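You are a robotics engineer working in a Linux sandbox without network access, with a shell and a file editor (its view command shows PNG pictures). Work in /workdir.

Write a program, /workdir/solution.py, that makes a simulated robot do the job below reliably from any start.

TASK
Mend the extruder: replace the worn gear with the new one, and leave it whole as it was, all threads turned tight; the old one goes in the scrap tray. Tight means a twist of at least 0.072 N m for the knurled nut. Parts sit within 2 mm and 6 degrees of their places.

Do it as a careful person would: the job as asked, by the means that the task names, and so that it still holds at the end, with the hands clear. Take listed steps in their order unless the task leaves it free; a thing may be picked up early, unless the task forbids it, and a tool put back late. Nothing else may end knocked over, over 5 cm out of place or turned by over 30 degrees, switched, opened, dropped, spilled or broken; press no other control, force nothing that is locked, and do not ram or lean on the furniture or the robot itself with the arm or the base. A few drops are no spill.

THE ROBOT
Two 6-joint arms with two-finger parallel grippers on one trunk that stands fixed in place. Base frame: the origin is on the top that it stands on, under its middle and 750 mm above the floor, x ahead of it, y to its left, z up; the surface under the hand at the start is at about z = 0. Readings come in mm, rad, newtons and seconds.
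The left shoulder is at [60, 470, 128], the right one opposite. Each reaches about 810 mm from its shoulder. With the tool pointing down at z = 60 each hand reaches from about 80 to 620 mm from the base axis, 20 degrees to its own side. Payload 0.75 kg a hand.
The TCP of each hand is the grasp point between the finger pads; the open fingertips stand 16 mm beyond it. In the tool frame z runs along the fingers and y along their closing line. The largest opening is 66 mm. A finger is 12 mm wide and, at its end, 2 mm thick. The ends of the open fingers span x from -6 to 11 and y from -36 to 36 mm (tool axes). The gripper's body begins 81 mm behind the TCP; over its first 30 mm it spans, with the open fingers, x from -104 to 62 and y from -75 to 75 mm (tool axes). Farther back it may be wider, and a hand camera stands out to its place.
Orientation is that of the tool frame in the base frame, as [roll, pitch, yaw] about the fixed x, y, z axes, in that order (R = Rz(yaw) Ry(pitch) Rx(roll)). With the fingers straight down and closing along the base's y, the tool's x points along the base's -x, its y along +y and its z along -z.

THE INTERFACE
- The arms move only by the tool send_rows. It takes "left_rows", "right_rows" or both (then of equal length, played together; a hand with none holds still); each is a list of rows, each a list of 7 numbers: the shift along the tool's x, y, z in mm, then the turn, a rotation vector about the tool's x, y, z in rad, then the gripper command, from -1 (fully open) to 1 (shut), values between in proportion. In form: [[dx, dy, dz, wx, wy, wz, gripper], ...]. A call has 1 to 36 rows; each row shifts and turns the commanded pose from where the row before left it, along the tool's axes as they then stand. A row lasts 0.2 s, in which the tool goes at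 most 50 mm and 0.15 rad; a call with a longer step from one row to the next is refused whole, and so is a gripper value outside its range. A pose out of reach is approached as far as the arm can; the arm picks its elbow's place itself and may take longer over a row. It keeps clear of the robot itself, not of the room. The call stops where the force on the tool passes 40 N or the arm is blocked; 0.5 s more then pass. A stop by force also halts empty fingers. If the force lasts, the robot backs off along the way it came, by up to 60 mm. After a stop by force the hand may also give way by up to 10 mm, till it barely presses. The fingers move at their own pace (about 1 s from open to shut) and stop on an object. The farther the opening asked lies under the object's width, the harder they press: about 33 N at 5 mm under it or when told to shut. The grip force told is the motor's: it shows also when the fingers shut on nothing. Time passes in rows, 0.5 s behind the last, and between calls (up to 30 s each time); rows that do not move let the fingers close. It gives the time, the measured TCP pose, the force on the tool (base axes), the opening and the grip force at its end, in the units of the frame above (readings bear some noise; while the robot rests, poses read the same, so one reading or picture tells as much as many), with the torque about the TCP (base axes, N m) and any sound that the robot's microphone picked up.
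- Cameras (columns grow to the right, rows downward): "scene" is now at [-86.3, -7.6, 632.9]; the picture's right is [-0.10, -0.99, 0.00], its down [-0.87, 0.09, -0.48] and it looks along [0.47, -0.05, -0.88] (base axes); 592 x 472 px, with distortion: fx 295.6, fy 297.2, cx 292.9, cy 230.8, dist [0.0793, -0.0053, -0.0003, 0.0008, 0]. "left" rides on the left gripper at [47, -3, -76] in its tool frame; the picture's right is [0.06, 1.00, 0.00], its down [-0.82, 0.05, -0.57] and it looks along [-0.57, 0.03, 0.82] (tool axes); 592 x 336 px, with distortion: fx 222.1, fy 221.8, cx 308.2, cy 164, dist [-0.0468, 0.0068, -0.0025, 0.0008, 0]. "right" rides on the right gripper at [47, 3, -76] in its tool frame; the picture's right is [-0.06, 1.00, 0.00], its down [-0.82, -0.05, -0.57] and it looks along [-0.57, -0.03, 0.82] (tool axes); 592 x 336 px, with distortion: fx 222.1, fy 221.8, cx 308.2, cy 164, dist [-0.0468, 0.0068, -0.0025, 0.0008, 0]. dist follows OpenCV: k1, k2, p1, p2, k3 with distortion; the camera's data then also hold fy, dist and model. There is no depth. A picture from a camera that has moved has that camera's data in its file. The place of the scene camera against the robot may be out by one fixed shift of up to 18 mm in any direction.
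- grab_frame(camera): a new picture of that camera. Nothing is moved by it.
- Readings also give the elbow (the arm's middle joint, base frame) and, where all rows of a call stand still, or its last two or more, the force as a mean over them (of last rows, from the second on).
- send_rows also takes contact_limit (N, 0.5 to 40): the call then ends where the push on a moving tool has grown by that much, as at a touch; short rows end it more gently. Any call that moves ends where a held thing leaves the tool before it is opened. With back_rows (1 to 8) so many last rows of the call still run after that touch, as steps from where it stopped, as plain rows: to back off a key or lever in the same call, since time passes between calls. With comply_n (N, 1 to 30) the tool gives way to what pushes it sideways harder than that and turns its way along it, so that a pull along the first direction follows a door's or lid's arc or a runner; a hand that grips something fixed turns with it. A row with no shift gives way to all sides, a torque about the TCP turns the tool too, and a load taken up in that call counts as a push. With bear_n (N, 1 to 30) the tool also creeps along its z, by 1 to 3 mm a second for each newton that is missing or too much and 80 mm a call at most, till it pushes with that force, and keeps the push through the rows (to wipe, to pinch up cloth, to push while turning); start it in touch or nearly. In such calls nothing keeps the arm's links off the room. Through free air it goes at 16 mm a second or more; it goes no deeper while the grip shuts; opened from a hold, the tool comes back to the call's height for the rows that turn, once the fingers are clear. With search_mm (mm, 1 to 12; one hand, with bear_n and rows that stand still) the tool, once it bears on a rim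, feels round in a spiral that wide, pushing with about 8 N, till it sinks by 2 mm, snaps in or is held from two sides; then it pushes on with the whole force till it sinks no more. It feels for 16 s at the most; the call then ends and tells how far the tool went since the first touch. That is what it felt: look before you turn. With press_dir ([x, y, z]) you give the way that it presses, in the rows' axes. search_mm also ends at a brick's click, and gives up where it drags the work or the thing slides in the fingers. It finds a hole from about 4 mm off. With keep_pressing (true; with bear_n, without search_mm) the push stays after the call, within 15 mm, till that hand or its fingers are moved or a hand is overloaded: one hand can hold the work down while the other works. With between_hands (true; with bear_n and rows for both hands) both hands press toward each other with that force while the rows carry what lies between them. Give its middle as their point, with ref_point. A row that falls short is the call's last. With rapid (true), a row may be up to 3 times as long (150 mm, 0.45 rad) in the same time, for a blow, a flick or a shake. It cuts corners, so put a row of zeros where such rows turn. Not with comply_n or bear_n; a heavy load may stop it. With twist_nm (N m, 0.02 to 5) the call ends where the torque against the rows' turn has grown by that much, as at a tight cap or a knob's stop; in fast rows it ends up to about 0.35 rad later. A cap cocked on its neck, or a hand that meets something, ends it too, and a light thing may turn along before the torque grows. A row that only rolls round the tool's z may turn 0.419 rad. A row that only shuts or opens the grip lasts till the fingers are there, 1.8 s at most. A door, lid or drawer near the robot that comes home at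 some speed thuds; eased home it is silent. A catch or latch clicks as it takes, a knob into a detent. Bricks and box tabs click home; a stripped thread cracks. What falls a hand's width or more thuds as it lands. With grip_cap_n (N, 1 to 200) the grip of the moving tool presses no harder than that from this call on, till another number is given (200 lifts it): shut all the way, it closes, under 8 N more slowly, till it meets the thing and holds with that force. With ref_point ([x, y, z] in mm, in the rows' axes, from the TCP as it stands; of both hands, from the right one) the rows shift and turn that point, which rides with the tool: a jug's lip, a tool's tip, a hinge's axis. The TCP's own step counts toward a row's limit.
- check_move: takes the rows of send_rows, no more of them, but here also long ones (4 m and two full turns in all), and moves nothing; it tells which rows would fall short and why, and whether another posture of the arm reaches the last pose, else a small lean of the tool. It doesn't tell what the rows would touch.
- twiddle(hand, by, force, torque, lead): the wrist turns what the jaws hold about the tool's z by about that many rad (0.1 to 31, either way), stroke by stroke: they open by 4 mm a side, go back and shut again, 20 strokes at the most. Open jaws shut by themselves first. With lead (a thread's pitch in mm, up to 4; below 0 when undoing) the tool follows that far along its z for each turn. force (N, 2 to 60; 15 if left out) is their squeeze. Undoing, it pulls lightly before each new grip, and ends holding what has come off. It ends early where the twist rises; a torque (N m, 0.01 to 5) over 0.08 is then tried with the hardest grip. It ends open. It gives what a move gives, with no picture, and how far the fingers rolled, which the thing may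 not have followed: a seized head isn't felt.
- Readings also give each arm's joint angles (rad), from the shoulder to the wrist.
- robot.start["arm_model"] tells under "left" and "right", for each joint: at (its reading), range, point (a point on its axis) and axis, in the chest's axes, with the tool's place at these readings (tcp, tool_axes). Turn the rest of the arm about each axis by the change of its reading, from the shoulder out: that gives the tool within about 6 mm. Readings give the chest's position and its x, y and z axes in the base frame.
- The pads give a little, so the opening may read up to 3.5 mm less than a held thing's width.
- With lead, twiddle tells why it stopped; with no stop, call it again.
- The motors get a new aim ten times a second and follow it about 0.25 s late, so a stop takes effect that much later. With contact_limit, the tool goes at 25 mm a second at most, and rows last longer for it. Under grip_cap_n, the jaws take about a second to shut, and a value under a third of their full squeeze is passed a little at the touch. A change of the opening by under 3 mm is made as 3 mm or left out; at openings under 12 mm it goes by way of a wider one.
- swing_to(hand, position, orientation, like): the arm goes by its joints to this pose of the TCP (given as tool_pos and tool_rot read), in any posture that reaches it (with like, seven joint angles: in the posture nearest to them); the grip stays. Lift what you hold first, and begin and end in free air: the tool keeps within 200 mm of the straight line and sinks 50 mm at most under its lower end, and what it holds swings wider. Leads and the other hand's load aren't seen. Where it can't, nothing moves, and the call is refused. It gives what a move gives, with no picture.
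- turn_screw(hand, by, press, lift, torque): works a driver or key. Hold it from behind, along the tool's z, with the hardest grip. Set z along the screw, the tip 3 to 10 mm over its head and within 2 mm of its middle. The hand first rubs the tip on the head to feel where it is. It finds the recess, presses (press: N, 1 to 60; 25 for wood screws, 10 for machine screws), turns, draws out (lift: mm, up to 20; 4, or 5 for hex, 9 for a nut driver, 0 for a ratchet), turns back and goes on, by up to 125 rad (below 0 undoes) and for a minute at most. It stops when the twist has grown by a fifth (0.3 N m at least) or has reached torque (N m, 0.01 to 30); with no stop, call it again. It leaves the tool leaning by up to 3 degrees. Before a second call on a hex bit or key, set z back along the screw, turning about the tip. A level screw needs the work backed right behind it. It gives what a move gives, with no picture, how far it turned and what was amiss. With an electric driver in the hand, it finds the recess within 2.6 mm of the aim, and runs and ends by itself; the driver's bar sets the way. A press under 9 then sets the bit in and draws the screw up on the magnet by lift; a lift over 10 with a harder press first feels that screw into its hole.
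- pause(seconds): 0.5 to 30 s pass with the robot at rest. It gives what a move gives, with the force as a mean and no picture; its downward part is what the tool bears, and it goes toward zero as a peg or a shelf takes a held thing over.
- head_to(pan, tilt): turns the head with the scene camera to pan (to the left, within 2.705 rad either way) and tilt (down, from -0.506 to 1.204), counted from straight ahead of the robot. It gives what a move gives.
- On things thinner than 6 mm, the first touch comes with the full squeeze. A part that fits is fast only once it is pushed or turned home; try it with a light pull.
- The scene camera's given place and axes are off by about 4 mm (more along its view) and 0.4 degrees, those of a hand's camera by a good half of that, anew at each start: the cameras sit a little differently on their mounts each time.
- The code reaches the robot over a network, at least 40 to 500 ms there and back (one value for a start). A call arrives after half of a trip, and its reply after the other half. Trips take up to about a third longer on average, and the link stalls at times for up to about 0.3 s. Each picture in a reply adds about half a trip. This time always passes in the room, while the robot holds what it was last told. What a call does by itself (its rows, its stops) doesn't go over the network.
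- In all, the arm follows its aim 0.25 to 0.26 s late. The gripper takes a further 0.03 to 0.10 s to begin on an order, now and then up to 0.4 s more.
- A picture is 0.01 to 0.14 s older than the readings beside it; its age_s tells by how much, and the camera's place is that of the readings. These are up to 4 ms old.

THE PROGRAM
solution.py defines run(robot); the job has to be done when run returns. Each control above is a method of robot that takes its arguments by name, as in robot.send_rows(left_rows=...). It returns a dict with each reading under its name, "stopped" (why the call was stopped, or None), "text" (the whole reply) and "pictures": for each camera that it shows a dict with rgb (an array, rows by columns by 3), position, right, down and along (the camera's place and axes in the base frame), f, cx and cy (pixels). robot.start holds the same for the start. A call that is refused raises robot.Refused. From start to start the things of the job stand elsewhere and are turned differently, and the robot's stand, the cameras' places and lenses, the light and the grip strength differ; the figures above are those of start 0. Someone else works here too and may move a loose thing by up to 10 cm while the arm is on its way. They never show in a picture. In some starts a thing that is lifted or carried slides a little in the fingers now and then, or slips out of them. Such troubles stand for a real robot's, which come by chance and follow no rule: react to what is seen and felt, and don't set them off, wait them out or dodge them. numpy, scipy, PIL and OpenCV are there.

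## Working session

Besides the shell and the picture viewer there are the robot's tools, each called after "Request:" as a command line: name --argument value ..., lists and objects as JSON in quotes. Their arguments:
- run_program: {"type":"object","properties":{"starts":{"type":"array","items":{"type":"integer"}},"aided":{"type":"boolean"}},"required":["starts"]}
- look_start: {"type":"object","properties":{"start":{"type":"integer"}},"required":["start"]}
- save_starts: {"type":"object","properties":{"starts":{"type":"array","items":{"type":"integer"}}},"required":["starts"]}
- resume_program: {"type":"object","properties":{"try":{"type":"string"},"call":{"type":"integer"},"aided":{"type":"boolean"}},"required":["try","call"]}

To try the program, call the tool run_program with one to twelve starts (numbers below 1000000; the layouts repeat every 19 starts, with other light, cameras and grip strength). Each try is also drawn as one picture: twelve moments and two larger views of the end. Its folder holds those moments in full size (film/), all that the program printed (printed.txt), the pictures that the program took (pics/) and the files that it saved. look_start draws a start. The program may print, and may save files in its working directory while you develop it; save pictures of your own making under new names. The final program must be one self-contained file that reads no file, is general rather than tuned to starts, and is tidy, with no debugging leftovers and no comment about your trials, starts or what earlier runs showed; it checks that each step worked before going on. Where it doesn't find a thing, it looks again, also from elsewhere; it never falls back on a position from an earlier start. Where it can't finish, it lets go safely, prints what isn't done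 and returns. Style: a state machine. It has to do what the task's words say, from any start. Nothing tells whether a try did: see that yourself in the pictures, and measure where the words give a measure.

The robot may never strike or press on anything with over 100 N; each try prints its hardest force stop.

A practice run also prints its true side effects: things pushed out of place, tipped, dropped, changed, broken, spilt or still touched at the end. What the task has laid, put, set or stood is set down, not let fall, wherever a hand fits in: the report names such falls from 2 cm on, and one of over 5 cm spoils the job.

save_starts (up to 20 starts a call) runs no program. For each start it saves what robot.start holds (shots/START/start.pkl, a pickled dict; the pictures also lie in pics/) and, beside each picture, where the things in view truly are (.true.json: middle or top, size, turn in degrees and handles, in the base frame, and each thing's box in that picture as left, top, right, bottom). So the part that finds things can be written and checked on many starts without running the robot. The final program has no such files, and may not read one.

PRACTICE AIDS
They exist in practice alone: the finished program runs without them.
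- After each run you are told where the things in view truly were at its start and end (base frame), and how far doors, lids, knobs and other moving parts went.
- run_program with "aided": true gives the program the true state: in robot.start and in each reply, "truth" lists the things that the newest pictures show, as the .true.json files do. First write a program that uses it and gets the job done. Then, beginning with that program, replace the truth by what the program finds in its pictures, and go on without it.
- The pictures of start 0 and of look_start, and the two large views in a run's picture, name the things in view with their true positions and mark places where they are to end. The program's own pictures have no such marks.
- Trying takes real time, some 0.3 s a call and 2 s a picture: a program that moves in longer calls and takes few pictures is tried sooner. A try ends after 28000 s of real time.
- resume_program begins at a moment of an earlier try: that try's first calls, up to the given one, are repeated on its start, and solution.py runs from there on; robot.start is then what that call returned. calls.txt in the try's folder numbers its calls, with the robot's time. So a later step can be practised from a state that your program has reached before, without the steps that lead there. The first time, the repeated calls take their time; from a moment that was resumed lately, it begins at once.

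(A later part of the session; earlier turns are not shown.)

Request:
run_program --starts '[77,78,79,80,81,82,83,84,85,86,87,88]' --aided true

```text
start 77: the program ran to its end; ended at 1824 s after 1148 calls; force stops 0; side effects: none; picture: runs/044_start77/film.png
truly, at the start (base frame, mm): extruder middle [201.0, -206.0, 46.0], turned -53.0 degrees; extruder cover middle [201.0, -206.0, 77.0], turned -53.0 degrees; new gear middle [211.0, 49.0, 13.0], turned -80.0 degrees; knurled nut middle [180.0, -204.0, 89.0], turned -53.0 degrees; knurled nut middle [223.0, -209.0, 89.0], turned -53.0 degrees; scrap top [214.0, 175.0, 4.0], turned -76.0 degrees; cell charger test button middle [330.0, 440.0, 25.0], slid to -0.0 (shut 0.0, open 3.0); cell charger middle [400.0, 440.0, 17.0], turned -90.0 degrees; bench power supply volts dial middle [399.0, 272.0, 75.0], turned to 0.0 degrees (shut 0.0, open 180.0); reflow hot plate start button middle [252.0, 575.0, 28.0], slid to -0.0 (shut 0.0, open 3.0); bench power supply power switch middle [403.0, 290.0, 28.0], turned to -7.0 degrees (shut -7.0, open 7.0); rough bracket middle [220.0, 520.0, 21.0], turned -90.0 degrees; pasted board middle [225.0, 400.0, 6.0], turned -86.0 degrees; test fan middle [319.0, 240.0, 42.0], turned to 0.0 degrees (shut 0.0, open 360.0); soldering iron middle [325.0, -440.0, 39.0], turned -90.0 degrees; leaflet middle [376.0, -215.0, 169.0], turned -90.0 degrees
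truly, at the end (base frame, mm): extruder middle [196.0, -199.0, 46.0], turned -54.0 degrees; extruder cover middle [196.0, -199.0, 77.0], turned -54.0 degrees; knurled nut middle [174.0, -195.0, 89.0], turned -93.0 degrees; knurled nut middle [217.0, -202.0, 89.0], turned -133.0 degrees; worn gear middle [214.0, 174.0, 13.0], turned 170.0 degrees; scrap top [214.0, 175.0, 4.0], turned -76.0 degrees; battery cell middle [220.0, 325.0, 9.0], turned 0.0 degrees; battery cell middle [210.0, 290.0, 9.0], turned 0.0 degrees; soldering iron middle [325.0, -440.0, 39.0], turned -90.0 degrees; pasted board middle [225.0, 400.0, 6.0], turned -86.0 degrees; leaflet middle [376.0, -215.0, 169.0], turned -90.0 degrees; soldering iron cord middle [306.0, -378.0, 6.0]; test fan middle [319.0, 240.0, 42.0], turned to 0.0 degrees (shut 0.0, open 360.0); iron rest middle [300.0, -440.0, 24.0], turned -90.0 degrees; cell charger test button middle [330.0, 440.0, 25.0], slid to -0.0 (shut 0.0, open 3.0); scrap tray middle [214.0, 175.0, 10.0], turned -76.0 degrees
truly, parts that move: cell charger test button slides from 0 (shut) to 3 (open) mm: -0 at the start, -0 to -0 on the way, -0 at the end; bench power supply volts dial turns from 0 (shut) to 180 (open) degrees: 0 at the start, 0 to 0 on the way, 0 at the end; reflow hot plate start button slides from 0 (shut) to 3 (open) mm: -0 at the start, -0 to -0 on the way, -0 at the end; bench power supply power switch turns from -7 (shut) to 7 (open) degrees: -7 at the start, -7 to -7 on the way, -7 at the end; test fan turns from 0 (shut) to 360 (open) degrees: 0 at the start, 0 to 0 on the way, 0 at the end; bench power supply output button slides from 0 (shut) to 3 (open) mm: -0 at the start, -0 to -0 on the way, -0 at the end; insert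 press knob slides from 0 (shut) to 75 (open) mm: -0 at the start, -0 to -0 on the way, -0 at the end; heat insert press power switch turns from -7 (shut) to 7 (open) degrees: -7 at the start, -7 to -7 on the way, -7 at the end

start 78: the program ran to its end; ended at 1461 s after 989 calls; force stops 0; side effects: none; picture: runs/044_start78/film.png
truly, at the start (base frame, mm): extruder middle [178.0, -190.0, 46.0], turned -140.0 degrees; extruder cover middle [178.0, -190.0, 77.0], turned -140.0 degrees; new gear middle [188.0, 47.0, 13.0], turned -83.0 degrees; knurled nut middle [180.0, -168.0, 89.0], turned -140.0 degrees; knurled nut middle [177.0, -211.0, 89.0], turned -140.0 degrees; scrap top [207.0, 167.0, 4.0], turned -89.0 degrees; leaflet middle [376.0, -215.0, 169.0], turned -90.0 degrees; soldering iron middle [325.0, -440.0, 39.0], turned -90.0 degrees; cell charger test button middle [330.0, 440.0, 25.0], slid to -0.0 (shut 0.0, open 3.0); cell charger middle [400.0, 440.0, 17.0], turned -90.0 degrees; bench power supply volts dial middle [399.0, 272.0, 75.0], turned to 0.0 degrees (shut 0.0, open 180.0); soldering iron cord middle [306.0, -378.0, 6.0]; iron rest middle [300.0, -440.0, 24.0], turned -90.0 degrees; reflow hot plate start button middle [252.0, 575.0, 28.0], slid to -0.0 (shut 0.0, open 3.0); bench power supply power switch middle [403.0, 290.0, 28.0], turned to -7.0 degrees (shut -7.0, open 7.0); rough bracket middle [220.0, 520.0, 21.0], turned -90.0 degrees
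truly, at the end (base frame, mm): extruder middle [179.0, -193.0, 46.0], turned -145.0 degrees; extruder cover middle [179.0, -193.0, 77.0], turned -55.0 degrees; knurled nut middle [182.0, -171.0, 89.0], turned 173.0 degrees; knurled nut middle [175.0, -215.0, 89.0], turned -130.0 degrees; worn gear middle [209.0, 165.0, 13.0], turned 47.0 degrees; scrap top [207.0, 167.0, 4.0], turned -89.0 degrees; battery cell middle [220.0, 325.0, 9.0], turned 0.0 degrees; battery cell middle [210.0, 290.0, 9.0], turned 0.0 degrees; soldering iron middle [325.0, -440.0, 39.0], turned -90.0 degrees; pasted board middle [225.0, 400.0, 6.0], turned -86.0 degrees; leaflet middle [376.0, -215.0, 169.0], turned -90.0 degrees; test fan middle [319.0, 240.0, 42.0], turned to 0.0 degrees (shut 0.0, open 360.0); soldering iron cord middle [306.0, -378.0, 6.0]; iron rest middle [300.0, -440.0, 24.0], turned -90.0 degrees; cell charger test button middle [330.0, 440.0, 25.0], slid to -0.0 (shut 0.0, open 3.0); scrap tray middle [207.0, 167.0, 10.0], turned -89.0 degrees
truly, parts that move: cell charger test button slides from 0 (shut) to 3 (open) mm: -0 at the start, -0 to -0 on the way, -0 at the end; bench power supply volts dial turns from 0 (shut) to 180 (open) degrees: 0 at the start, 0 to 0 on the way, 0 at the end; reflow hot plate start button slides from 0 (shut) to 3 (open) mm: -0 at the start, -0 to -0 on the way, -0 at the end; bench power supply power switch turns from -7 (shut) to 7 (open) degrees: -7 at the start, -7 to -7 on the way, -7 at the end; test fan turns from 0 (shut) to 360 (open) degrees: 0 at the start, 0 to 0 on the way, 0 at the end; bench power supply output button slides from 0 (shut) to 3 (open) mm: -0 at the start, -0 to -0 on the way, -0 at the end; insert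 press knob slides from 0 (shut) to 75 (open) mm: -0 at the start, -0 to -0 on the way, -0 at the end

start 79: the simulator could not run this start; take another

start 80: the program ran to its end; ended at 2658 s after 1534 calls; force stops 0; side effects: none; picture: runs/044_start80/film.png
truly, at the start (base frame, mm): extruder middle [48.0, -234.0, 46.0], turned -87.0 degrees; extruder cover middle [48.0, -234.0, 77.0], turned -87.0 degrees; new gear middle [201.0, 40.0, 13.0], turned -103.0 degrees; knurled nut middle [32.0, -219.0, 89.0], turned -87.0 degrees; knurled nut middle [65.0, -248.0, 89.0], turned -87.0 degrees; scrap top [233.0, 211.0, 4.0], turned -88.0 degrees; cell charger test button middle [330.0, 440.0, 25.0], slid to -0.0 (shut 0.0, open 3.0); cell charger middle [400.0, 440.0, 17.0], turned -90.0 degrees; bench power supply volts dial middle [399.0, 272.0, 75.0], turned to 0.0 degrees (shut 0.0, open 180.0); bench power supply power switch middle [403.0, 290.0, 28.0], turned to -7.0 degrees (shut -7.0, open 7.0); rough bracket middle [220.0, 520.0, 21.0], turned -90.0 degrees; pasted board middle [225.0, 400.0, 6.0], turned -86.0 degrees; test fan middle [319.0, 240.0, 42.0], turned to 0.0 degrees (shut 0.0, open 360.0); soldering iron middle [325.0, -440.0, 39.0], turned -90.0 degrees; soldering station power switch middle [457.0, -422.0, 68.0], turned to -7.0 degrees (shut -7.0, open 7.0); bench power supply output button middle [405.0, 198.0, 85.0], slid to -0.0 (shut 0.0, open 3.0)
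truly, at the end (base frame, mm): extruder middle [52.0, -226.0, 46.0], turned -89.0 degrees; extruder cover middle [52.0, -226.0, 77.0], turned -89.0 degrees; knurled nut middle [37.0, -211.0, 89.0], turned 116.0 degrees; knurled nut middle [68.0, -242.0, 89.0], turned -89.0 degrees; worn gear middle [219.0, 221.0, 13.0], turned -89.0 degrees; scrap top [234.0, 211.0, 4.0], turned -88.0 degrees; battery cell middle [220.0, 325.0, 9.0], turned 0.0 degrees; battery cell middle [210.0, 290.0, 9.0], turned 0.0 degrees; soldering iron middle [325.0, -440.0, 39.0], turned -90.0 degrees; pasted board middle [225.0, 400.0, 6.0], turned -86.0 degrees; leaflet middle [376.0, -215.0, 169.0], turned -90.0 degrees; soldering iron cord middle [306.0, -378.0, 6.0]; test fan middle [319.0, 240.0, 42.0], turned to 0.0 degrees (shut 0.0, open 360.0); scrap tray middle [234.0, 211.0, 10.0], turned -88.0 degrees; iron rest middle [300.0, -440.0, 24.0], turned -90.0 degrees; bench power supply volts dial middle [399.0, 272.0, 75.0], turned to 0.0 degrees (shut 0.0, open 180.0)
truly, parts that move: cell charger test button slides from 0 (shut) to 3 (open) mm: -0 at the start, -0 to -0 on the way, -0 at the end; bench power supply volts dial turns from 0 (shut) to 180 (open) degrees: 0 at the start, 0 to 0 on the way, 0 at the end; bench power supply power switch turns from -7 (shut) to 7 (open) degrees: -7 at the start, -7 to -7 on the way, -7 at the end; test fan turns from 0 (shut) to 360 (open) degrees: 0 at the start, 0 to 0 on the way, 0 at the end; soldering station power switch turns from -7 (shut) to 7 (open) degrees: -7 at the start, -7 to -7 on the way, -7 at the end; bench power supply output button slides from 0 (shut) to 3 (open) mm: -0 at the start, -0 to -0 on the way, -0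 at the end; insert press knob slides from 0 (shut) to 75 (open) mm: -0 at the start, -0 to -0 on the way, -0 at the end; fume extractor power switch turns from -7 (shut) to 7 (open) degrees: -7 at the start, -7 to -7 on the way, -7 at the end

start 81: the program ran to its end; ended at 1447 s after 989 calls; force stops 0; side effects: none; picture: runs/044_start81/film.png
truly, at the start (base frame, mm): extruder middle [210.0, -201.0, 46.0], turned -134.0 degrees; extruder cover middle [210.0, -201.0, 77.0], turned -134.0 degrees; new gear middle [227.0, 23.0, 13.0], turned -97.0 degrees; knurled nut middle [210.0, -179.0, 89.0], turned -134.0 degrees; knurled nut middle [211.0, -223.0, 89.0], turned -134.0 degrees; scrap top [232.0, 138.0, 4.0], turned -90.0 degrees; insert press knob middle [416.0, 30.0, 230.0], slid to -0.0 (shut 0.0, open 75.0); spares tray middle [221.0, -31.0, 5.0], turned -97.0 degrees; leaflet middle [376.0, -215.0, 169.0], turned -90.0 degrees; soldering station power switch middle [457.0, -422.0, 68.0], turned to -7.0 degrees (shut -7.0, open 7.0); soldering iron middle [325.0, -440.0, 39.0], turned -90.0 degrees; scrap tray middle [232.0, 138.0, 10.0], turned -90.0 degrees; iron rest middle [300.0, -440.0, 24.0], turned -90.0 degrees; bench power supply output button middle [405.0, 198.0, 85.0], slid to -0.0 (shut 0.0, open 3.0); soldering iron cord middle [306.0, -378.0, 6.0]; tip cleaner middle [440.0, -550.0, 20.0], turned -90.0 degrees
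truly, at the end (base frame, mm): extruder middle [208.0, -203.0, 46.0], turned -111.0 degrees; extruder cover middle [208.0, -203.0, 77.0], turned -111.0 degrees; knurled nut middle [199.0, -183.0, 89.0], turned -120.0 degrees; knurled nut middle [217.0, -223.0, 89.0], turned -91.0 degrees; worn gear middle [215.0, 154.0, 13.0], turned 122.0 degrees; scrap top [232.0, 138.0, 4.0], turned -90.0 degrees; battery cell middle [220.0, 325.0, 9.0], turned 0.0 degrees; battery cell middle [210.0, 290.0, 9.0], turned 0.0 degrees; pasted board middle [225.0, 400.0, 6.0], turned -86.0 degrees; soldering iron middle [325.0, -440.0, 39.0], turned -90.0 degrees; leaflet middle [376.0, -215.0, 169.0], turned -90.0 degrees; test fan middle [319.0, 240.0, 42.0], turned to 0.0 degrees (shut 0.0, open 360.0); soldering iron cord middle [306.0, -378.0, 6.0]; iron rest middle [300.0, -440.0, 24.0], turned -90.0 degrees; cell charger test button middle [330.0, 440.0, 25.0], slid to -0.0 (shut 0.0, open 3.0); bench power supply volts dial middle [399.0, 272.0, 75.0], turned to 0.0 degrees (shut 0.0, open 180.0)
truly, parts that move: insert press knob slides from 0 (shut) to 75 (open) mm: -0 at the start, -0 to -0 on the way, -0 at the end; soldering station power switch turns from -7 (shut) to 7 (open) degrees: -7 at the start, -7 to -7 on the way, -7 at the end; bench power supply output button slides from 0 (shut) to 3 (open) mm: -0 at the start, -0 to -0 on the way, -0 at the end; test fan turns from 0 (shut) to 360 (open) degrees: 0 at the start, 0 to 0 on the way, 0 at the end; cell charger test button slides from 0 (shut) to 3 (open) mm: -0 at the start, -0 to -0 on the way, -0 at the end; bench power supply volts dial turns from 0 (shut) to 180 (open) degrees: 0 at the start, 0 to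 0 on the way, 0 at the end; bench power supply power switch turns from -7 (shut) to 7 (open) degrees: -7 at the start, -7 to -7 on the way, -7 at the end; fume extractor power switch turns from -7 (shut) to 7 (open) degrees: -7 at the start, -7 to -7 on the way, -7 at the end

start 82: the program ran to its end; ended at 1539 s after 1059 calls; force stops 0; side effects: none; picture: runs/044_start82/film.png
truly, at the start (base frame, mm): extruder middle [95.0, -159.0, 46.0], turned -140.0 degrees; extruder cover middle [95.0, -159.0, 77.0], turned -140.0 degrees; new gear middle [234.0, 55.0, 13.0], turned -95.0 degrees; knurled nut middle [97.0, -137.0, 89.0], turned -140.0 degrees; knurled nut middle [93.0, -181.0, 89.0], turned -140.0 degrees; scrap top [181.0, 197.0, 4.0], turned -109.0 degrees; leaflet middle [376.0, -215.0, 169.0], turned -90.0 degrees; soldering iron middle [325.0, -440.0, 39.0], turned -90.0 degrees; cell charger test button middle [330.0, 440.0, 25.0], slid to -0.0 (shut 0.0, open 3.0); cell charger middle [400.0, 440.0, 17.0], turned -90.0 degrees; bench power supply volts dial middle [399.0, 272.0, 75.0], turned to 0.0 degrees (shut 0.0, open 180.0); soldering iron cord middle [306.0, -378.0, 6.0]; iron rest middle [300.0, -440.0, 24.0], turned -90.0 degrees; reflow hot plate start button middle [252.0, 575.0, 28.0], slid to -0.0 (shut 0.0, open 3.0); bench power supply power switch middle [403.0, 290.0, 28.0], turned to -7.0 degrees (shut -7.0, open 7.0); rough bracket middle [220.0, 520.0, 21.0], turned -90.0 degrees
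truly, at the end (base frame, mm): extruder middle [98.0, -159.0, 46.0], turned -146.0 degrees; extruder cover middle [98.0, -159.0, 77.0], turned -146.0 degrees; new gear middle [98.0, -159.0, 63.0], turned -144.0 degrees; knurled nut middle [102.0, -137.0, 89.0], turned -60.0 degrees; knurled nut middle [94.0, -180.0, 89.0], turned 59.0 degrees; worn gear middle [182.0, 196.0, 13.0], turned 16.0 degrees; scrap top [181.0, 197.0, 4.0], turned -109.0 degrees; battery cell middle [220.0, 325.0, 9.0], turned 0.0 degrees; battery cell middle [210.0, 290.0, 9.0], turned 0.0 degrees; pasted board middle [225.0, 400.0, 6.0], turned -86.0 degrees; soldering iron middle [325.0, -440.0, 39.0], turned -90.0 degrees; leaflet middle [376.0, -215.0, 169.0], turned -90.0 degrees; soldering iron cord middle [306.0, -378.0, 6.0]; test fan middle [319.0, 240.0, 42.0], turned to 0.0 degrees (shut 0.0, open 360.0); cell charger test button middle [330.0, 440.0, 25.0], slid to -0.0 (shut 0.0, open 3.0); iron rest middle [300.0, -440.0, 24.0], turned -90.0 degrees
truly, parts that move: cell charger test button slides from 0 (shut) to 3 (open) mm: -0 at the start, -0 to -0 on the way, -0 at the end; bench power supply volts dial turns from 0 (shut) to 180 (open) degrees: 0 at the start, 0 to 0 on the way, 0 at the end; reflow hot plate start button slides from 0 (shut) to 3 (open) mm: -0 at the start, -0 to -0 on the way, -0 at the end; bench power supply power switch turns from -7 (shut) to 7 (open) degrees: -7 at the start, -7 to -7 on the way, -7 at the end; test fan turns from 0 (shut) to 360 (open) degrees: 0 at the start, 0 to 0 on the way, 0 at the end; bench power supply output button slides from 0 (shut) to 3 (open) mm: -0 at the start, -0 to -0 on the way, -0 at the end; insert press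 knob slides from 0 (shut) to 75 (open) mm: -0 at the start, -0 to -0 on the way, -0 at the end

start 83: the program ran to its end; ended at 2318 s after 1196 calls; force stops 0; side effects: none; picture: runs/044_start83/film.png
truly, at the start (base frame, mm): extruder middle [146.0, -182.0, 46.0], turned -36.0 degrees; extruder cover middle [146.0, -182.0, 77.0], turned -36.0 degrees; new gear middle [210.0, 41.0, 13.0], turned -102.0 degrees; knurled nut middle [124.0, -185.0, 89.0], turned -36.0 degrees; knurled nut middle [168.0, -178.0, 89.0], turned -36.0 degrees; scrap top [223.0, 176.0, 4.0], turned -85.0 degrees; leaflet middle [376.0, -215.0, 169.0], turned -90.0 degrees; soldering iron middle [325.0, -440.0, 39.0], turned -90.0 degrees; cell charger test button middle [330.0, 440.0, 25.0], slid to -0.0 (shut 0.0, open 3.0); cell charger middle [400.0, 440.0, 17.0], turned -90.0 degrees; soldering iron cord middle [306.0, -378.0, 6.0]; bench power supply volts dial middle [399.0, 272.0, 75.0], turned to 0.0 degrees (shut 0.0, open 180.0); iron rest middle [300.0, -440.0, 24.0], turned -90.0 degrees; bench power supply power switch middle [403.0, 290.0, 28.0], turned to -7.0 degrees (shut -7.0, open 7.0); rough bracket middle [220.0, 520.0, 21.0], turned -90.0 degrees; pasted board middle [225.0, 400.0, 6.0], turned -86.0 degrees
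truly, at the end (base frame, mm): extruder middle [146.0, -176.0, 46.0], turned -24.0 degrees; extruder cover middle [146.0, -176.0, 77.0], turned -25.0 degrees; knurled nut middle [126.0, -184.0, 89.0], turned -136.0 degrees; knurled nut middle [167.0, -168.0, 89.0], turned 48.0 degrees; worn gear middle [224.0, 176.0, 13.0], turned -140.0 degrees; scrap top [223.0, 176.0, 4.0], turned -85.0 degrees; battery cell middle [220.0, 325.0, 9.0], turned 0.0 degrees; battery cell middle [210.0, 290.0, 9.0], turned 0.0 degrees; pasted board middle [225.0, 400.0, 6.0], turned -86.0 degrees; soldering iron middle [325.0, -440.0, 39.0], turned -90.0 degrees; test fan middle [319.0, 240.0, 42.0], turned to 0.0 degrees (shut 0.0, open 360.0); leaflet middle [376.0, -215.0, 169.0], turned -90.0 degrees; soldering iron cord middle [306.0, -378.0, 6.0]; iron rest middle [300.0, -440.0, 24.0], turned -90.0 degrees; cell charger test button middle [330.0, 440.0, 25.0], slid to -0.0 (shut 0.0, open 3.0); bench power supply volts dial middle [399.0, 272.0, 75.0], turned to 0.0 degrees (shut 0.0, open 180.0)
truly, parts that move: cell charger test button slides from 0 (shut) to 3 (open) mm: -0 at the start, -0 to -0 on the way, -0 at the end; bench power supply volts dial turns from 0 (shut) to 180 (open) degrees: 0 at the start, 0 to 0 on the way, 0 at the end; bench power supply power switch turns from -7 (shut) to 7 (open) degrees: -7 at the start, -7 to -7 on the way, -7 at the end; test fan turns from 0 (shut) to 360 (open) degrees: 0 at the start, 0 to 0 on the way, 0 at the end; bench power supply output button slides from 0 (shut) to 3 (open) mm: -0 at the start, -0 to -0 on the way, -0 at the end; insert press knob slides from 0 (shut) to 75 (open) mm: -0 at the start, -0 to -0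 on the way, -0 at the end

start 84: the program ran to its end; ended at 1856 s after 1120 calls; force stops 0; side effects: none; picture: runs/044_start84/film.png
truly, at the start (base frame, mm): extruder middle [197.0, -157.0, 46.0], turned -124.0 degrees; extruder cover middle [197.0, -157.0, 77.0], turned -124.0 degrees; new gear middle [228.0, 132.0, 13.0], turned -85.0 degrees; knurled nut middle [193.0, -135.0, 89.0], turned -124.0 degrees; knurled nut middle [201.0, -178.0, 89.0], turned -124.0 degrees; scrap top [199.0, 257.0, 4.0], turned -59.0 degrees; insert press knob middle [416.0, 130.0, 230.0], slid to -0.0 (shut 0.0, open 75.0); leaflet middle [376.0, -115.0, 169.0], turned -90.0 degrees; spares tray middle [233.0, 77.0, 5.0], turned -85.0 degrees; soldering iron middle [325.0, -340.0, 39.0], turned -90.0 degrees; soldering iron cord middle [306.0, -278.0, 6.0]; bench power supply output button middle [405.0, 298.0, 85.0], slid to -0.0 (shut 0.0, open 3.0); iron rest middle [300.0, -340.0, 24.0], turned -90.0 degrees; scrap tray middle [199.0, 257.0, 10.0], turned -59.0 degrees; test fan middle [319.0, 340.0, 42.0], turned to 0.0 degrees (shut 0.0, open 360.0); bench power supply volts dial middle [399.0, 372.0, 75.0], turned to 0.0 degrees (shut 0.0, open 180.0)
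truly, at the end (base frame, mm): extruder middle [197.0, -159.0, 46.0], turned -126.0 degrees; extruder cover middle [197.0, -158.0, 77.0], turned -36.0 degrees; knurled nut middle [194.0, -137.0, 89.0], turned 23.0 degrees; knurled nut middle [200.0, -180.0, 89.0], turned -120.0 degrees; worn gear middle [200.0, 257.0, 13.0], turned 152.0 degrees; scrap top [199.0, 257.0, 4.0], turned -59.0 degrees; soldering iron middle [325.0, -340.0, 39.0], turned -90.0 degrees; battery cell middle [210.0, 390.0, 9.0], turned 0.0 degrees; test fan middle [319.0, 340.0, 42.0], turned to 0.0 degrees (shut 0.0, open 360.0); scrap tray middle [199.0, 257.0, 10.0], turned -59.0 degrees; battery cell middle [220.0, 425.0, 9.0], turned 0.0 degrees; iron rest middle [300.0, -340.0, 24.0], turned -90.0 degrees; soldering iron cord middle [306.0, -278.0, 6.0]; bench power supply volts dial middle [399.0, 372.0, 75.0], turned to 0.0 degrees (shut 0.0, open 180.0); bench power supply output button middle [405.0, 298.0, 85.0], slid to -0.0 (shut 0.0, open 3.0); pasted board middle [225.0, 500.0, 6.0], turned -86.0 degrees
truly, parts that move: insert press knob slides from 0 (shut) to 75 (open) mm: -0 at the start, -0 to -0 on the way, -0 at the end; bench power supply output button slides from 0 (shut) to 3 (open) mm: -0 at the start, -0 to -0 on the way, -0 at the end; test fan turns from 0 (shut) to 360 (open) degrees: 0 at the start, 0 to 0 on the way, 0 at the end; bench power supply volts dial turns from 0 (shut) to 180 (open) degrees: 0 at the start, 0 to 0 on the way, 0 at the end; bench power supply power switch turns from -7 (shut) to 7 (open) degrees: -7 at the start, -7 to -7 on the way, -7 at the end; fume extractor power switch turns from -7 (shut) to 7 (open) degrees: -7 at the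 start, -7 to -7 on the way, -7 at the end

start 85: the program ran to its end; ended at 1989 s after 1151 calls; force stops 16, the hardest at 66 N; side effects: none; picture: runs/044_start85/film.png
truly, at the start (base frame, mm): extruder middle [83.0, -139.0, 46.0], turned -95.0 degrees; extruder cover middle [83.0, -139.0, 77.0], turned -95.0 degrees; new gear middle [202.0, 48.0, 13.0], turned -92.0 degrees; knurled nut middle [69.0, -123.0, 89.0], turned -95.0 degrees; knurled nut middle [97.0, -156.0, 89.0], turned -95.0 degrees; scrap top [221.0, 174.0, 4.0], turned -69.0 degrees; leaflet middle [376.0, -215.0, 169.0], turned -90.0 degrees; soldering iron middle [325.0, -440.0, 39.0], turned -90.0 degrees; cell charger test button middle [330.0, 440.0, 25.0], slid to -0.0 (shut 0.0, open 3.0); cell charger middle [400.0, 440.0, 17.0], turned -90.0 degrees; iron rest middle [300.0, -440.0, 24.0], turned -90.0 degrees; soldering iron cord middle [306.0, -378.0, 6.0]; bench power supply volts dial middle [399.0, 272.0, 75.0], turned to 0.0 degrees (shut 0.0, open 180.0); reflow hot plate start button middle [252.0, 575.0, 28.0], slid to -0.0 (shut 0.0, open 3.0); bench power supply power switch middle [403.0, 290.0, 28.0], turned to -7.0 degrees (shut -7.0, open 7.0); tip cleaner middle [440.0, -550.0, 20.0], turned -90.0 degrees
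truly, at the end (base frame, mm): extruder middle [240.0, -244.0, 46.0], turned -77.0 degrees; extruder cover middle [241.0, -244.0, 77.0], turned -77.0 degrees; new gear middle [240.0, -244.0, 63.0], turned -154.0 degrees; knurled nut middle [232.0, -228.0, 89.0], turned -38.0 degrees; knurled nut middle [259.0, -256.0, 89.0], turned -52.0 degrees; worn gear middle [221.0, 174.0, 13.0], turned -132.0 degrees; scrap top [222.0, 173.0, 4.0], turned -69.0 degrees; battery cell middle [220.0, 325.0, 9.0], turned 0.0 degrees; battery cell middle [210.0, 290.0, 9.0], turned 0.0 degrees; soldering iron middle [325.0, -440.0, 39.0], turned -90.0 degrees; pasted board middle [225.0, 400.0, 6.0], turned -86.0 degrees; leaflet middle [376.0, -215.0, 169.0], turned -90.0 degrees; soldering iron cord middle [306.0, -378.0, 6.0]; test fan middle [319.0, 240.0, 42.0], turned to 0.0 degrees (shut 0.0, open 360.0); iron rest middle [300.0, -440.0, 24.0], turned -90.0 degrees; cell charger test button middle [330.0, 440.0, 25.0], slid to -0.0 (shut 0.0, open 3.0)
truly, parts that move: cell charger test button slides from 0 (shut) to 3 (open) mm: -0 at the start, -0 to -0 on the way, -0 at the end; bench power supply volts dial turns from 0 (shut) to 180 (open) degrees: 0 at the start, 0 to 0 on the way, 0 at the end; reflow hot plate start button slides from 0 (shut) to 3 (open) mm: -0 at the start, -0 to -0 on the way, -0 at the end; bench power supply power switch turns from -7 (shut) to 7 (open) degrees: -7 at the start, -7 to -7 on the way, -7 at the end; test fan turns from 0 (shut) to 360 (open) degrees: 0 at the start, 0 to 0 on the way, 0 at the end; bench power supply output button slides from 0 (shut) to 3 (open) mm: -0 at the start, -0 to -0 on the way, -0 at the end; insert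 press knob slides from 0 (shut) to 75 (open) mm: -0 at the start, -0 to -0 on the way, -0 at the end; fume extractor power switch turns from -7 (shut) to 7 (open) degrees: -7 at the start, -7 to -7 on the way, -7 at the end

start 86: the program ran to its end; ended at 1383 s after 931 calls; force stops 0; side effects: none; picture: runs/044_start86/film.png
truly, at the start (base frame, mm): extruder middle [201.0, -214.0, 46.0], turned -81.0 degrees; extruder cover middle [201.0, -214.0, 77.0], turned -81.0 degrees; new gear middle [211.0, 63.0, 13.0], turned -79.0 degrees; knurled nut middle [183.0, -201.0, 89.0], turned -81.0 degrees; knurled nut middle [219.0, -227.0, 89.0], turned -81.0 degrees; scrap top [210.0, 229.0, 4.0], turned -98.0 degrees; cell charger test button middle [330.0, 490.0, 25.0], slid to -0.0 (shut 0.0, open 3.0); cell charger middle [400.0, 490.0, 17.0], turned -90.0 degrees; bench power supply volts dial middle [399.0, 322.0, 75.0], turned to 0.0 degrees (shut 0.0, open 180.0); bench power supply power switch middle [403.0, 340.0, 28.0], turned to -7.0 degrees (shut -7.0, open 7.0); bench power supply output button middle [405.0, 248.0, 85.0], slid to -0.0 (shut 0.0, open 3.0); test fan middle [319.0, 290.0, 42.0], turned to 0.0 degrees (shut 0.0, open 360.0); pasted board middle [225.0, 450.0, 6.0], turned -86.0 degrees; reflow hot plate start button middle [252.0, 625.0, 28.0], slid to -0.0 (shut 0.0, open 3.0); soldering station power switch middle [457.0, -372.0, 68.0], turned to -7.0 degrees (shut -7.0, open 7.0); battery cell middle [220.0, 375.0, 9.0], turned 0.0 degrees
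truly, at the end (base frame, mm): extruder middle [196.0, -214.0, 46.0], turned -79.0 degrees; extruder cover middle [196.0, -214.0, 77.0], turned 102.0 degrees; knurled nut middle [177.0, -202.0, 89.0], turned -26.0 degrees; knurled nut middle [214.0, -226.0, 89.0], turned -61.0 degrees; worn gear middle [211.0, 228.0, 13.0], turned -137.0 degrees; scrap top [210.0, 229.0, 4.0], turned -98.0 degrees; soldering iron middle [325.0, -390.0, 39.0], turned -90.0 degrees; battery cell middle [210.0, 340.0, 9.0], turned 0.0 degrees; battery cell middle [220.0, 375.0, 9.0], turned 0.0 degrees; test fan middle [319.0, 290.0, 42.0], turned to 0.0 degrees (shut 0.0, open 360.0); soldering iron cord middle [306.0, -328.0, 6.0]; iron rest middle [300.0, -390.0, 24.0], turned -90.0 degrees; scrap tray middle [210.0, 229.0, 10.0], turned -98.0 degrees; pasted board middle [225.0, 450.0, 6.0], turned -86.0 degrees; bench power supply volts dial middle [399.0, 322.0, 75.0], turned to 0.0 degrees (shut 0.0, open 180.0); leaflet middle [376.0, -165.0, 169.0], turned -90.0 degrees
truly, parts that move: cell charger test button slides from 0 (shut) to 3 (open) mm: -0 at the start, -0 to -0 on the way, -0 at the end; bench power supply volts dial turns from 0 (shut) to 180 (open) degrees: 0 at the start, 0 to 0 on the way, 0 at the end; bench power supply power switch turns from -7 (shut) to 7 (open) degrees: -7 at the start, -7 to -7 on the way, -7 at the end; bench power supply output button slides from 0 (shut) to 3 (open) mm: -0 at the start, -0 to -0 on the way, -0 at the end; test fan turns from 0 (shut) to 360 (open) degrees: 0 at the start, 0 to 0 on the way, 0 at the end; reflow hot plate start button slides from 0 (shut) to 3 (open) mm: -0 at the start, -0 to -0 on the way, -0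 at the end; soldering station power switch turns from -7 (shut) to 7 (open) degrees: -7 at the start, -7 to -7 on the way, -7 at the end; insert press knob slides from 0 (shut) to 75 (open) mm: -0 at the start, -0 to -0 on the way, -0 at the end

start 87: the program ran to its end; ended at 1899 s after 1300 calls; force stops 0; side effects: none; picture: runs/044_start87/film.png
truly, at the start (base frame, mm): extruder middle [149.0, -182.0, 46.0], turned -64.0 degrees; extruder cover middle [149.0, -182.0, 77.0], turned -64.0 degrees; new gear middle [221.0, 47.0, 13.0], turned -88.0 degrees; knurled nut middle [128.0, -175.0, 89.0], turned -64.0 degrees; knurled nut middle [170.0, -189.0, 89.0], turned -64.0 degrees; scrap top [187.0, 200.0, 4.0], turned -100.0 degrees; soldering station power switch middle [457.0, -422.0, 68.0], turned to -7.0 degrees (shut -7.0, open 7.0); soldering iron middle [325.0, -440.0, 39.0], turned -90.0 degrees; leaflet middle [376.0, -215.0, 169.0], turned -90.0 degrees; cell charger test button middle [330.0, 440.0, 25.0], slid to -0.0 (shut 0.0, open 3.0); cell charger middle [400.0, 440.0, 17.0], turned -90.0 degrees; iron rest middle [300.0, -440.0, 24.0], turned -90.0 degrees; bench power supply volts dial middle [399.0, 272.0, 75.0], turned to 0.0 degrees (shut 0.0, open 180.0); soldering iron cord middle [306.0, -378.0, 6.0]; tip cleaner middle [440.0, -550.0, 20.0], turned -90.0 degrees; bench power supply power switch middle [403.0, 290.0, 28.0], turned to -7.0 degrees (shut -7.0, open 7.0)
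truly, at the end (base frame, mm): extruder middle [149.0, -185.0, 46.0], turned -67.0 degrees; extruder cover middle [149.0, -185.0, 77.0], turned -67.0 degrees; knurled nut middle [128.0, -177.0, 89.0], turned -14.0 degrees; knurled nut middle [169.0, -194.0, 89.0], turned 7.0 degrees; worn gear middle [186.0, 201.0, 13.0], turned -143.0 degrees; scrap top [188.0, 200.0, 4.0], turned -100.0 degrees; battery cell middle [220.0, 325.0, 9.0], turned 0.0 degrees; battery cell middle [210.0, 290.0, 9.0], turned 0.0 degrees; pasted board middle [225.0, 400.0, 6.0], turned -86.0 degrees; soldering iron middle [325.0, -440.0, 39.0], turned -90.0 degrees; leaflet middle [376.0, -215.0, 169.0], turned -90.0 degrees; soldering iron cord middle [306.0, -378.0, 6.0]; test fan middle [319.0, 240.0, 42.0], turned to 0.0 degrees (shut 0.0, open 360.0); iron rest middle [300.0, -440.0, 24.0], turned -90.0 degrees; scrap tray middle [188.0, 200.0, 10.0], turned -100.0 degrees; bench power supply volts dial middle [399.0, 272.0, 75.0], turned to 0.0 degrees (shut 0.0, open 180.0)
truly, parts that move: soldering station power switch turns from -7 (shut) to 7 (open) degrees: -7 at the start, -7 to -7 on the way, -7 at the end; cell charger test button slides from 0 (shut) to 3 (open) mm: -0 at the start, -0 to -0 on the way, -0 at the end; bench power supply volts dial turns from 0 (shut) to 180 (open) degrees: 0 at the start, 0 to 0 on the way, 0 at the end; bench power supply power switch turns from -7 (shut) to 7 (open) degrees: -7 at the start, -7 to -7 on the way, -7 at the end; test fan turns from 0 (shut) to 360 (open) degrees: 0 at the start, 0 to 0 on the way, 0 at the end; bench power supply output button slides from 0 (shut) to 3 (open) mm: -0 at the start, -0 to -0 on the way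, -0 at the end; insert press knob slides from 0 (shut) to 75 (open) mm: -0 at the start, -0 to -0 on the way, -0 at the end

start 88: the program ran to its end; ended at 1418 s after 1021 calls; force stops 0; side effects: none; picture: runs/044_start88/film.png
truly, at the start (base frame, mm): extruder middle [213.0, -246.0, 46.0], turned -101.0 degrees; extruder cover middle [213.0, -246.0, 77.0], turned -101.0 degrees; new gear middle [227.0, 34.0, 13.0], turned -120.0 degrees; knurled nut middle [201.0, -228.0, 89.0], turned -101.0 degrees; knurled nut middle [225.0, -264.0, 89.0], turned -101.0 degrees; scrap top [204.0, 192.0, 4.0], turned -59.0 degrees; soldering iron middle [325.0, -440.0, 39.0], turned -90.0 degrees; soldering station power switch middle [457.0, -422.0, 68.0], turned to -7.0 degrees (shut -7.0, open 7.0); cell charger test button middle [330.0, 440.0, 25.0], slid to -0.0 (shut 0.0, open 3.0); cell charger middle [400.0, 440.0, 17.0], turned -90.0 degrees; leaflet middle [376.0, -215.0, 169.0], turned -90.0 degrees; bench power supply volts dial middle [399.0, 272.0, 75.0], turned to 0.0 degrees (shut 0.0, open 180.0); iron rest middle [300.0, -440.0, 24.0], turned -90.0 degrees; soldering iron cord middle [306.0, -378.0, 6.0]; reflow hot plate start button middle [252.0, 575.0, 28.0], slid to -0.0 (shut 0.0, open 3.0); bench power supply power switch middle [403.0, 290.0, 28.0], turned to -7.0 degrees (shut -7.0, open 7.0)
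truly, at the end (base frame, mm): extruder middle [191.0, -253.0, 46.0], turned -166.0 degrees; extruder cover middle [191.0, -253.0, 77.0], turned -165.0 degrees; knurled nut middle [202.0, -234.0, 89.0], turned 24.0 degrees; knurled nut middle [180.0, -272.0, 89.0], turned -142.0 degrees; worn gear middle [205.0, 191.0, 13.0], turned -91.0 degrees; scrap top [204.0, 192.0, 4.0], turned -59.0 degrees; battery cell middle [220.0, 325.0, 9.0], turned 0.0 degrees; battery cell middle [210.0, 290.0, 9.0], turned 0.0 degrees; soldering iron middle [325.0, -440.0, 39.0], turned -90.0 degrees; pasted board middle [225.0, 400.0, 6.0], turned -86.0 degrees; leaflet middle [376.0, -215.0, 169.0], turned -90.0 degrees; soldering iron cord middle [306.0, -378.0, 6.0]; test fan middle [319.0, 240.0, 42.0], turned to 0.0 degrees (shut 0.0, open 360.0); iron rest middle [300.0, -440.0, 24.0], turned -90.0 degrees; scrap tray middle [204.0, 192.0, 10.0], turned -59.0 degrees; cell charger test button middle [330.0, 440.0, 25.0], slid to -0.0 (shut 0.0, open 3.0)
truly, parts that move: soldering station power switch turns from -7 (shut) to 7 (open) degrees: -7 at the start, -7 to -7 on the way, -7 at the end; cell charger test button slides from 0 (shut) to 3 (open) mm: -0 at the start, -0 to -0 on the way, -0 at the end; bench power supply volts dial turns from 0 (shut) to 180 (open) degrees: 0 at the start, 0 to 0 on the way, 0 at the end; reflow hot plate start button slides from 0 (shut) to 3 (open) mm: -0 at the start, -0 to -0 on the way, -0 at the end; bench power supply power switch turns from -7 (shut) to 7 (open) degrees: -7 at the start, -7 to -7 on the way, -7 at the end; test fan turns from 0 (shut) to 360 (open) degrees: 0 at the start, 0 to 0 on the way, 0 at the end;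 bench power supply output button slides from 0 (shut) to 3 (open) mm: -0 at the start, -0 to -0 on the way, -0 at the end; insert press knob slides from 0 (shut) to 75 (open) mm: -0 at the start, -0 to -0 on the way, -0 at the end
```

```bash
cd /workdir; ls; ls tmp | head -80
```

```text
dev
pics
runs
shots
solution.py
src
start0
tmp
A5.pkl
A5b.pkl
F.pkl
G.pkl
L0.pkl
L1.pkl
a.png
a1.py
a2.py
a3.py
all_a.png
all_b.png
b.png
b1.png
b2.png
c.py
cal2.py
chg.py
chg2.py
creep.py
dz.py
e1.py
e2.py
e3.py
e4.py
e42.py
e43.py
e44.py
e45.py
e46.py
e47.py
e48.py
e49.py
e5.py
ed.py
ev2.py
ev3.py
ev4.py
ev5.py
evset.py
fp.pkl
fp.py
fp2.py
fp3.py
fp4.py
fr.py
fr2.py
g1.py
g2.py
h.py
h2.py
h3.py
holdD.pkl
hold_eval.py
k.py
l.py
l1.txt
l2.txt
leaf.png
ls1.py
m.py
mkset.py
mkset2.py
mv.py
n.py
nutlog.py
nutviews.pkl
nv.py
nv2.py
o.py
ov.py
p.py
r1.py
r2.py
r3.py
reg.py
res.pkl
res2.pkl
resT.pkl
s.py
```

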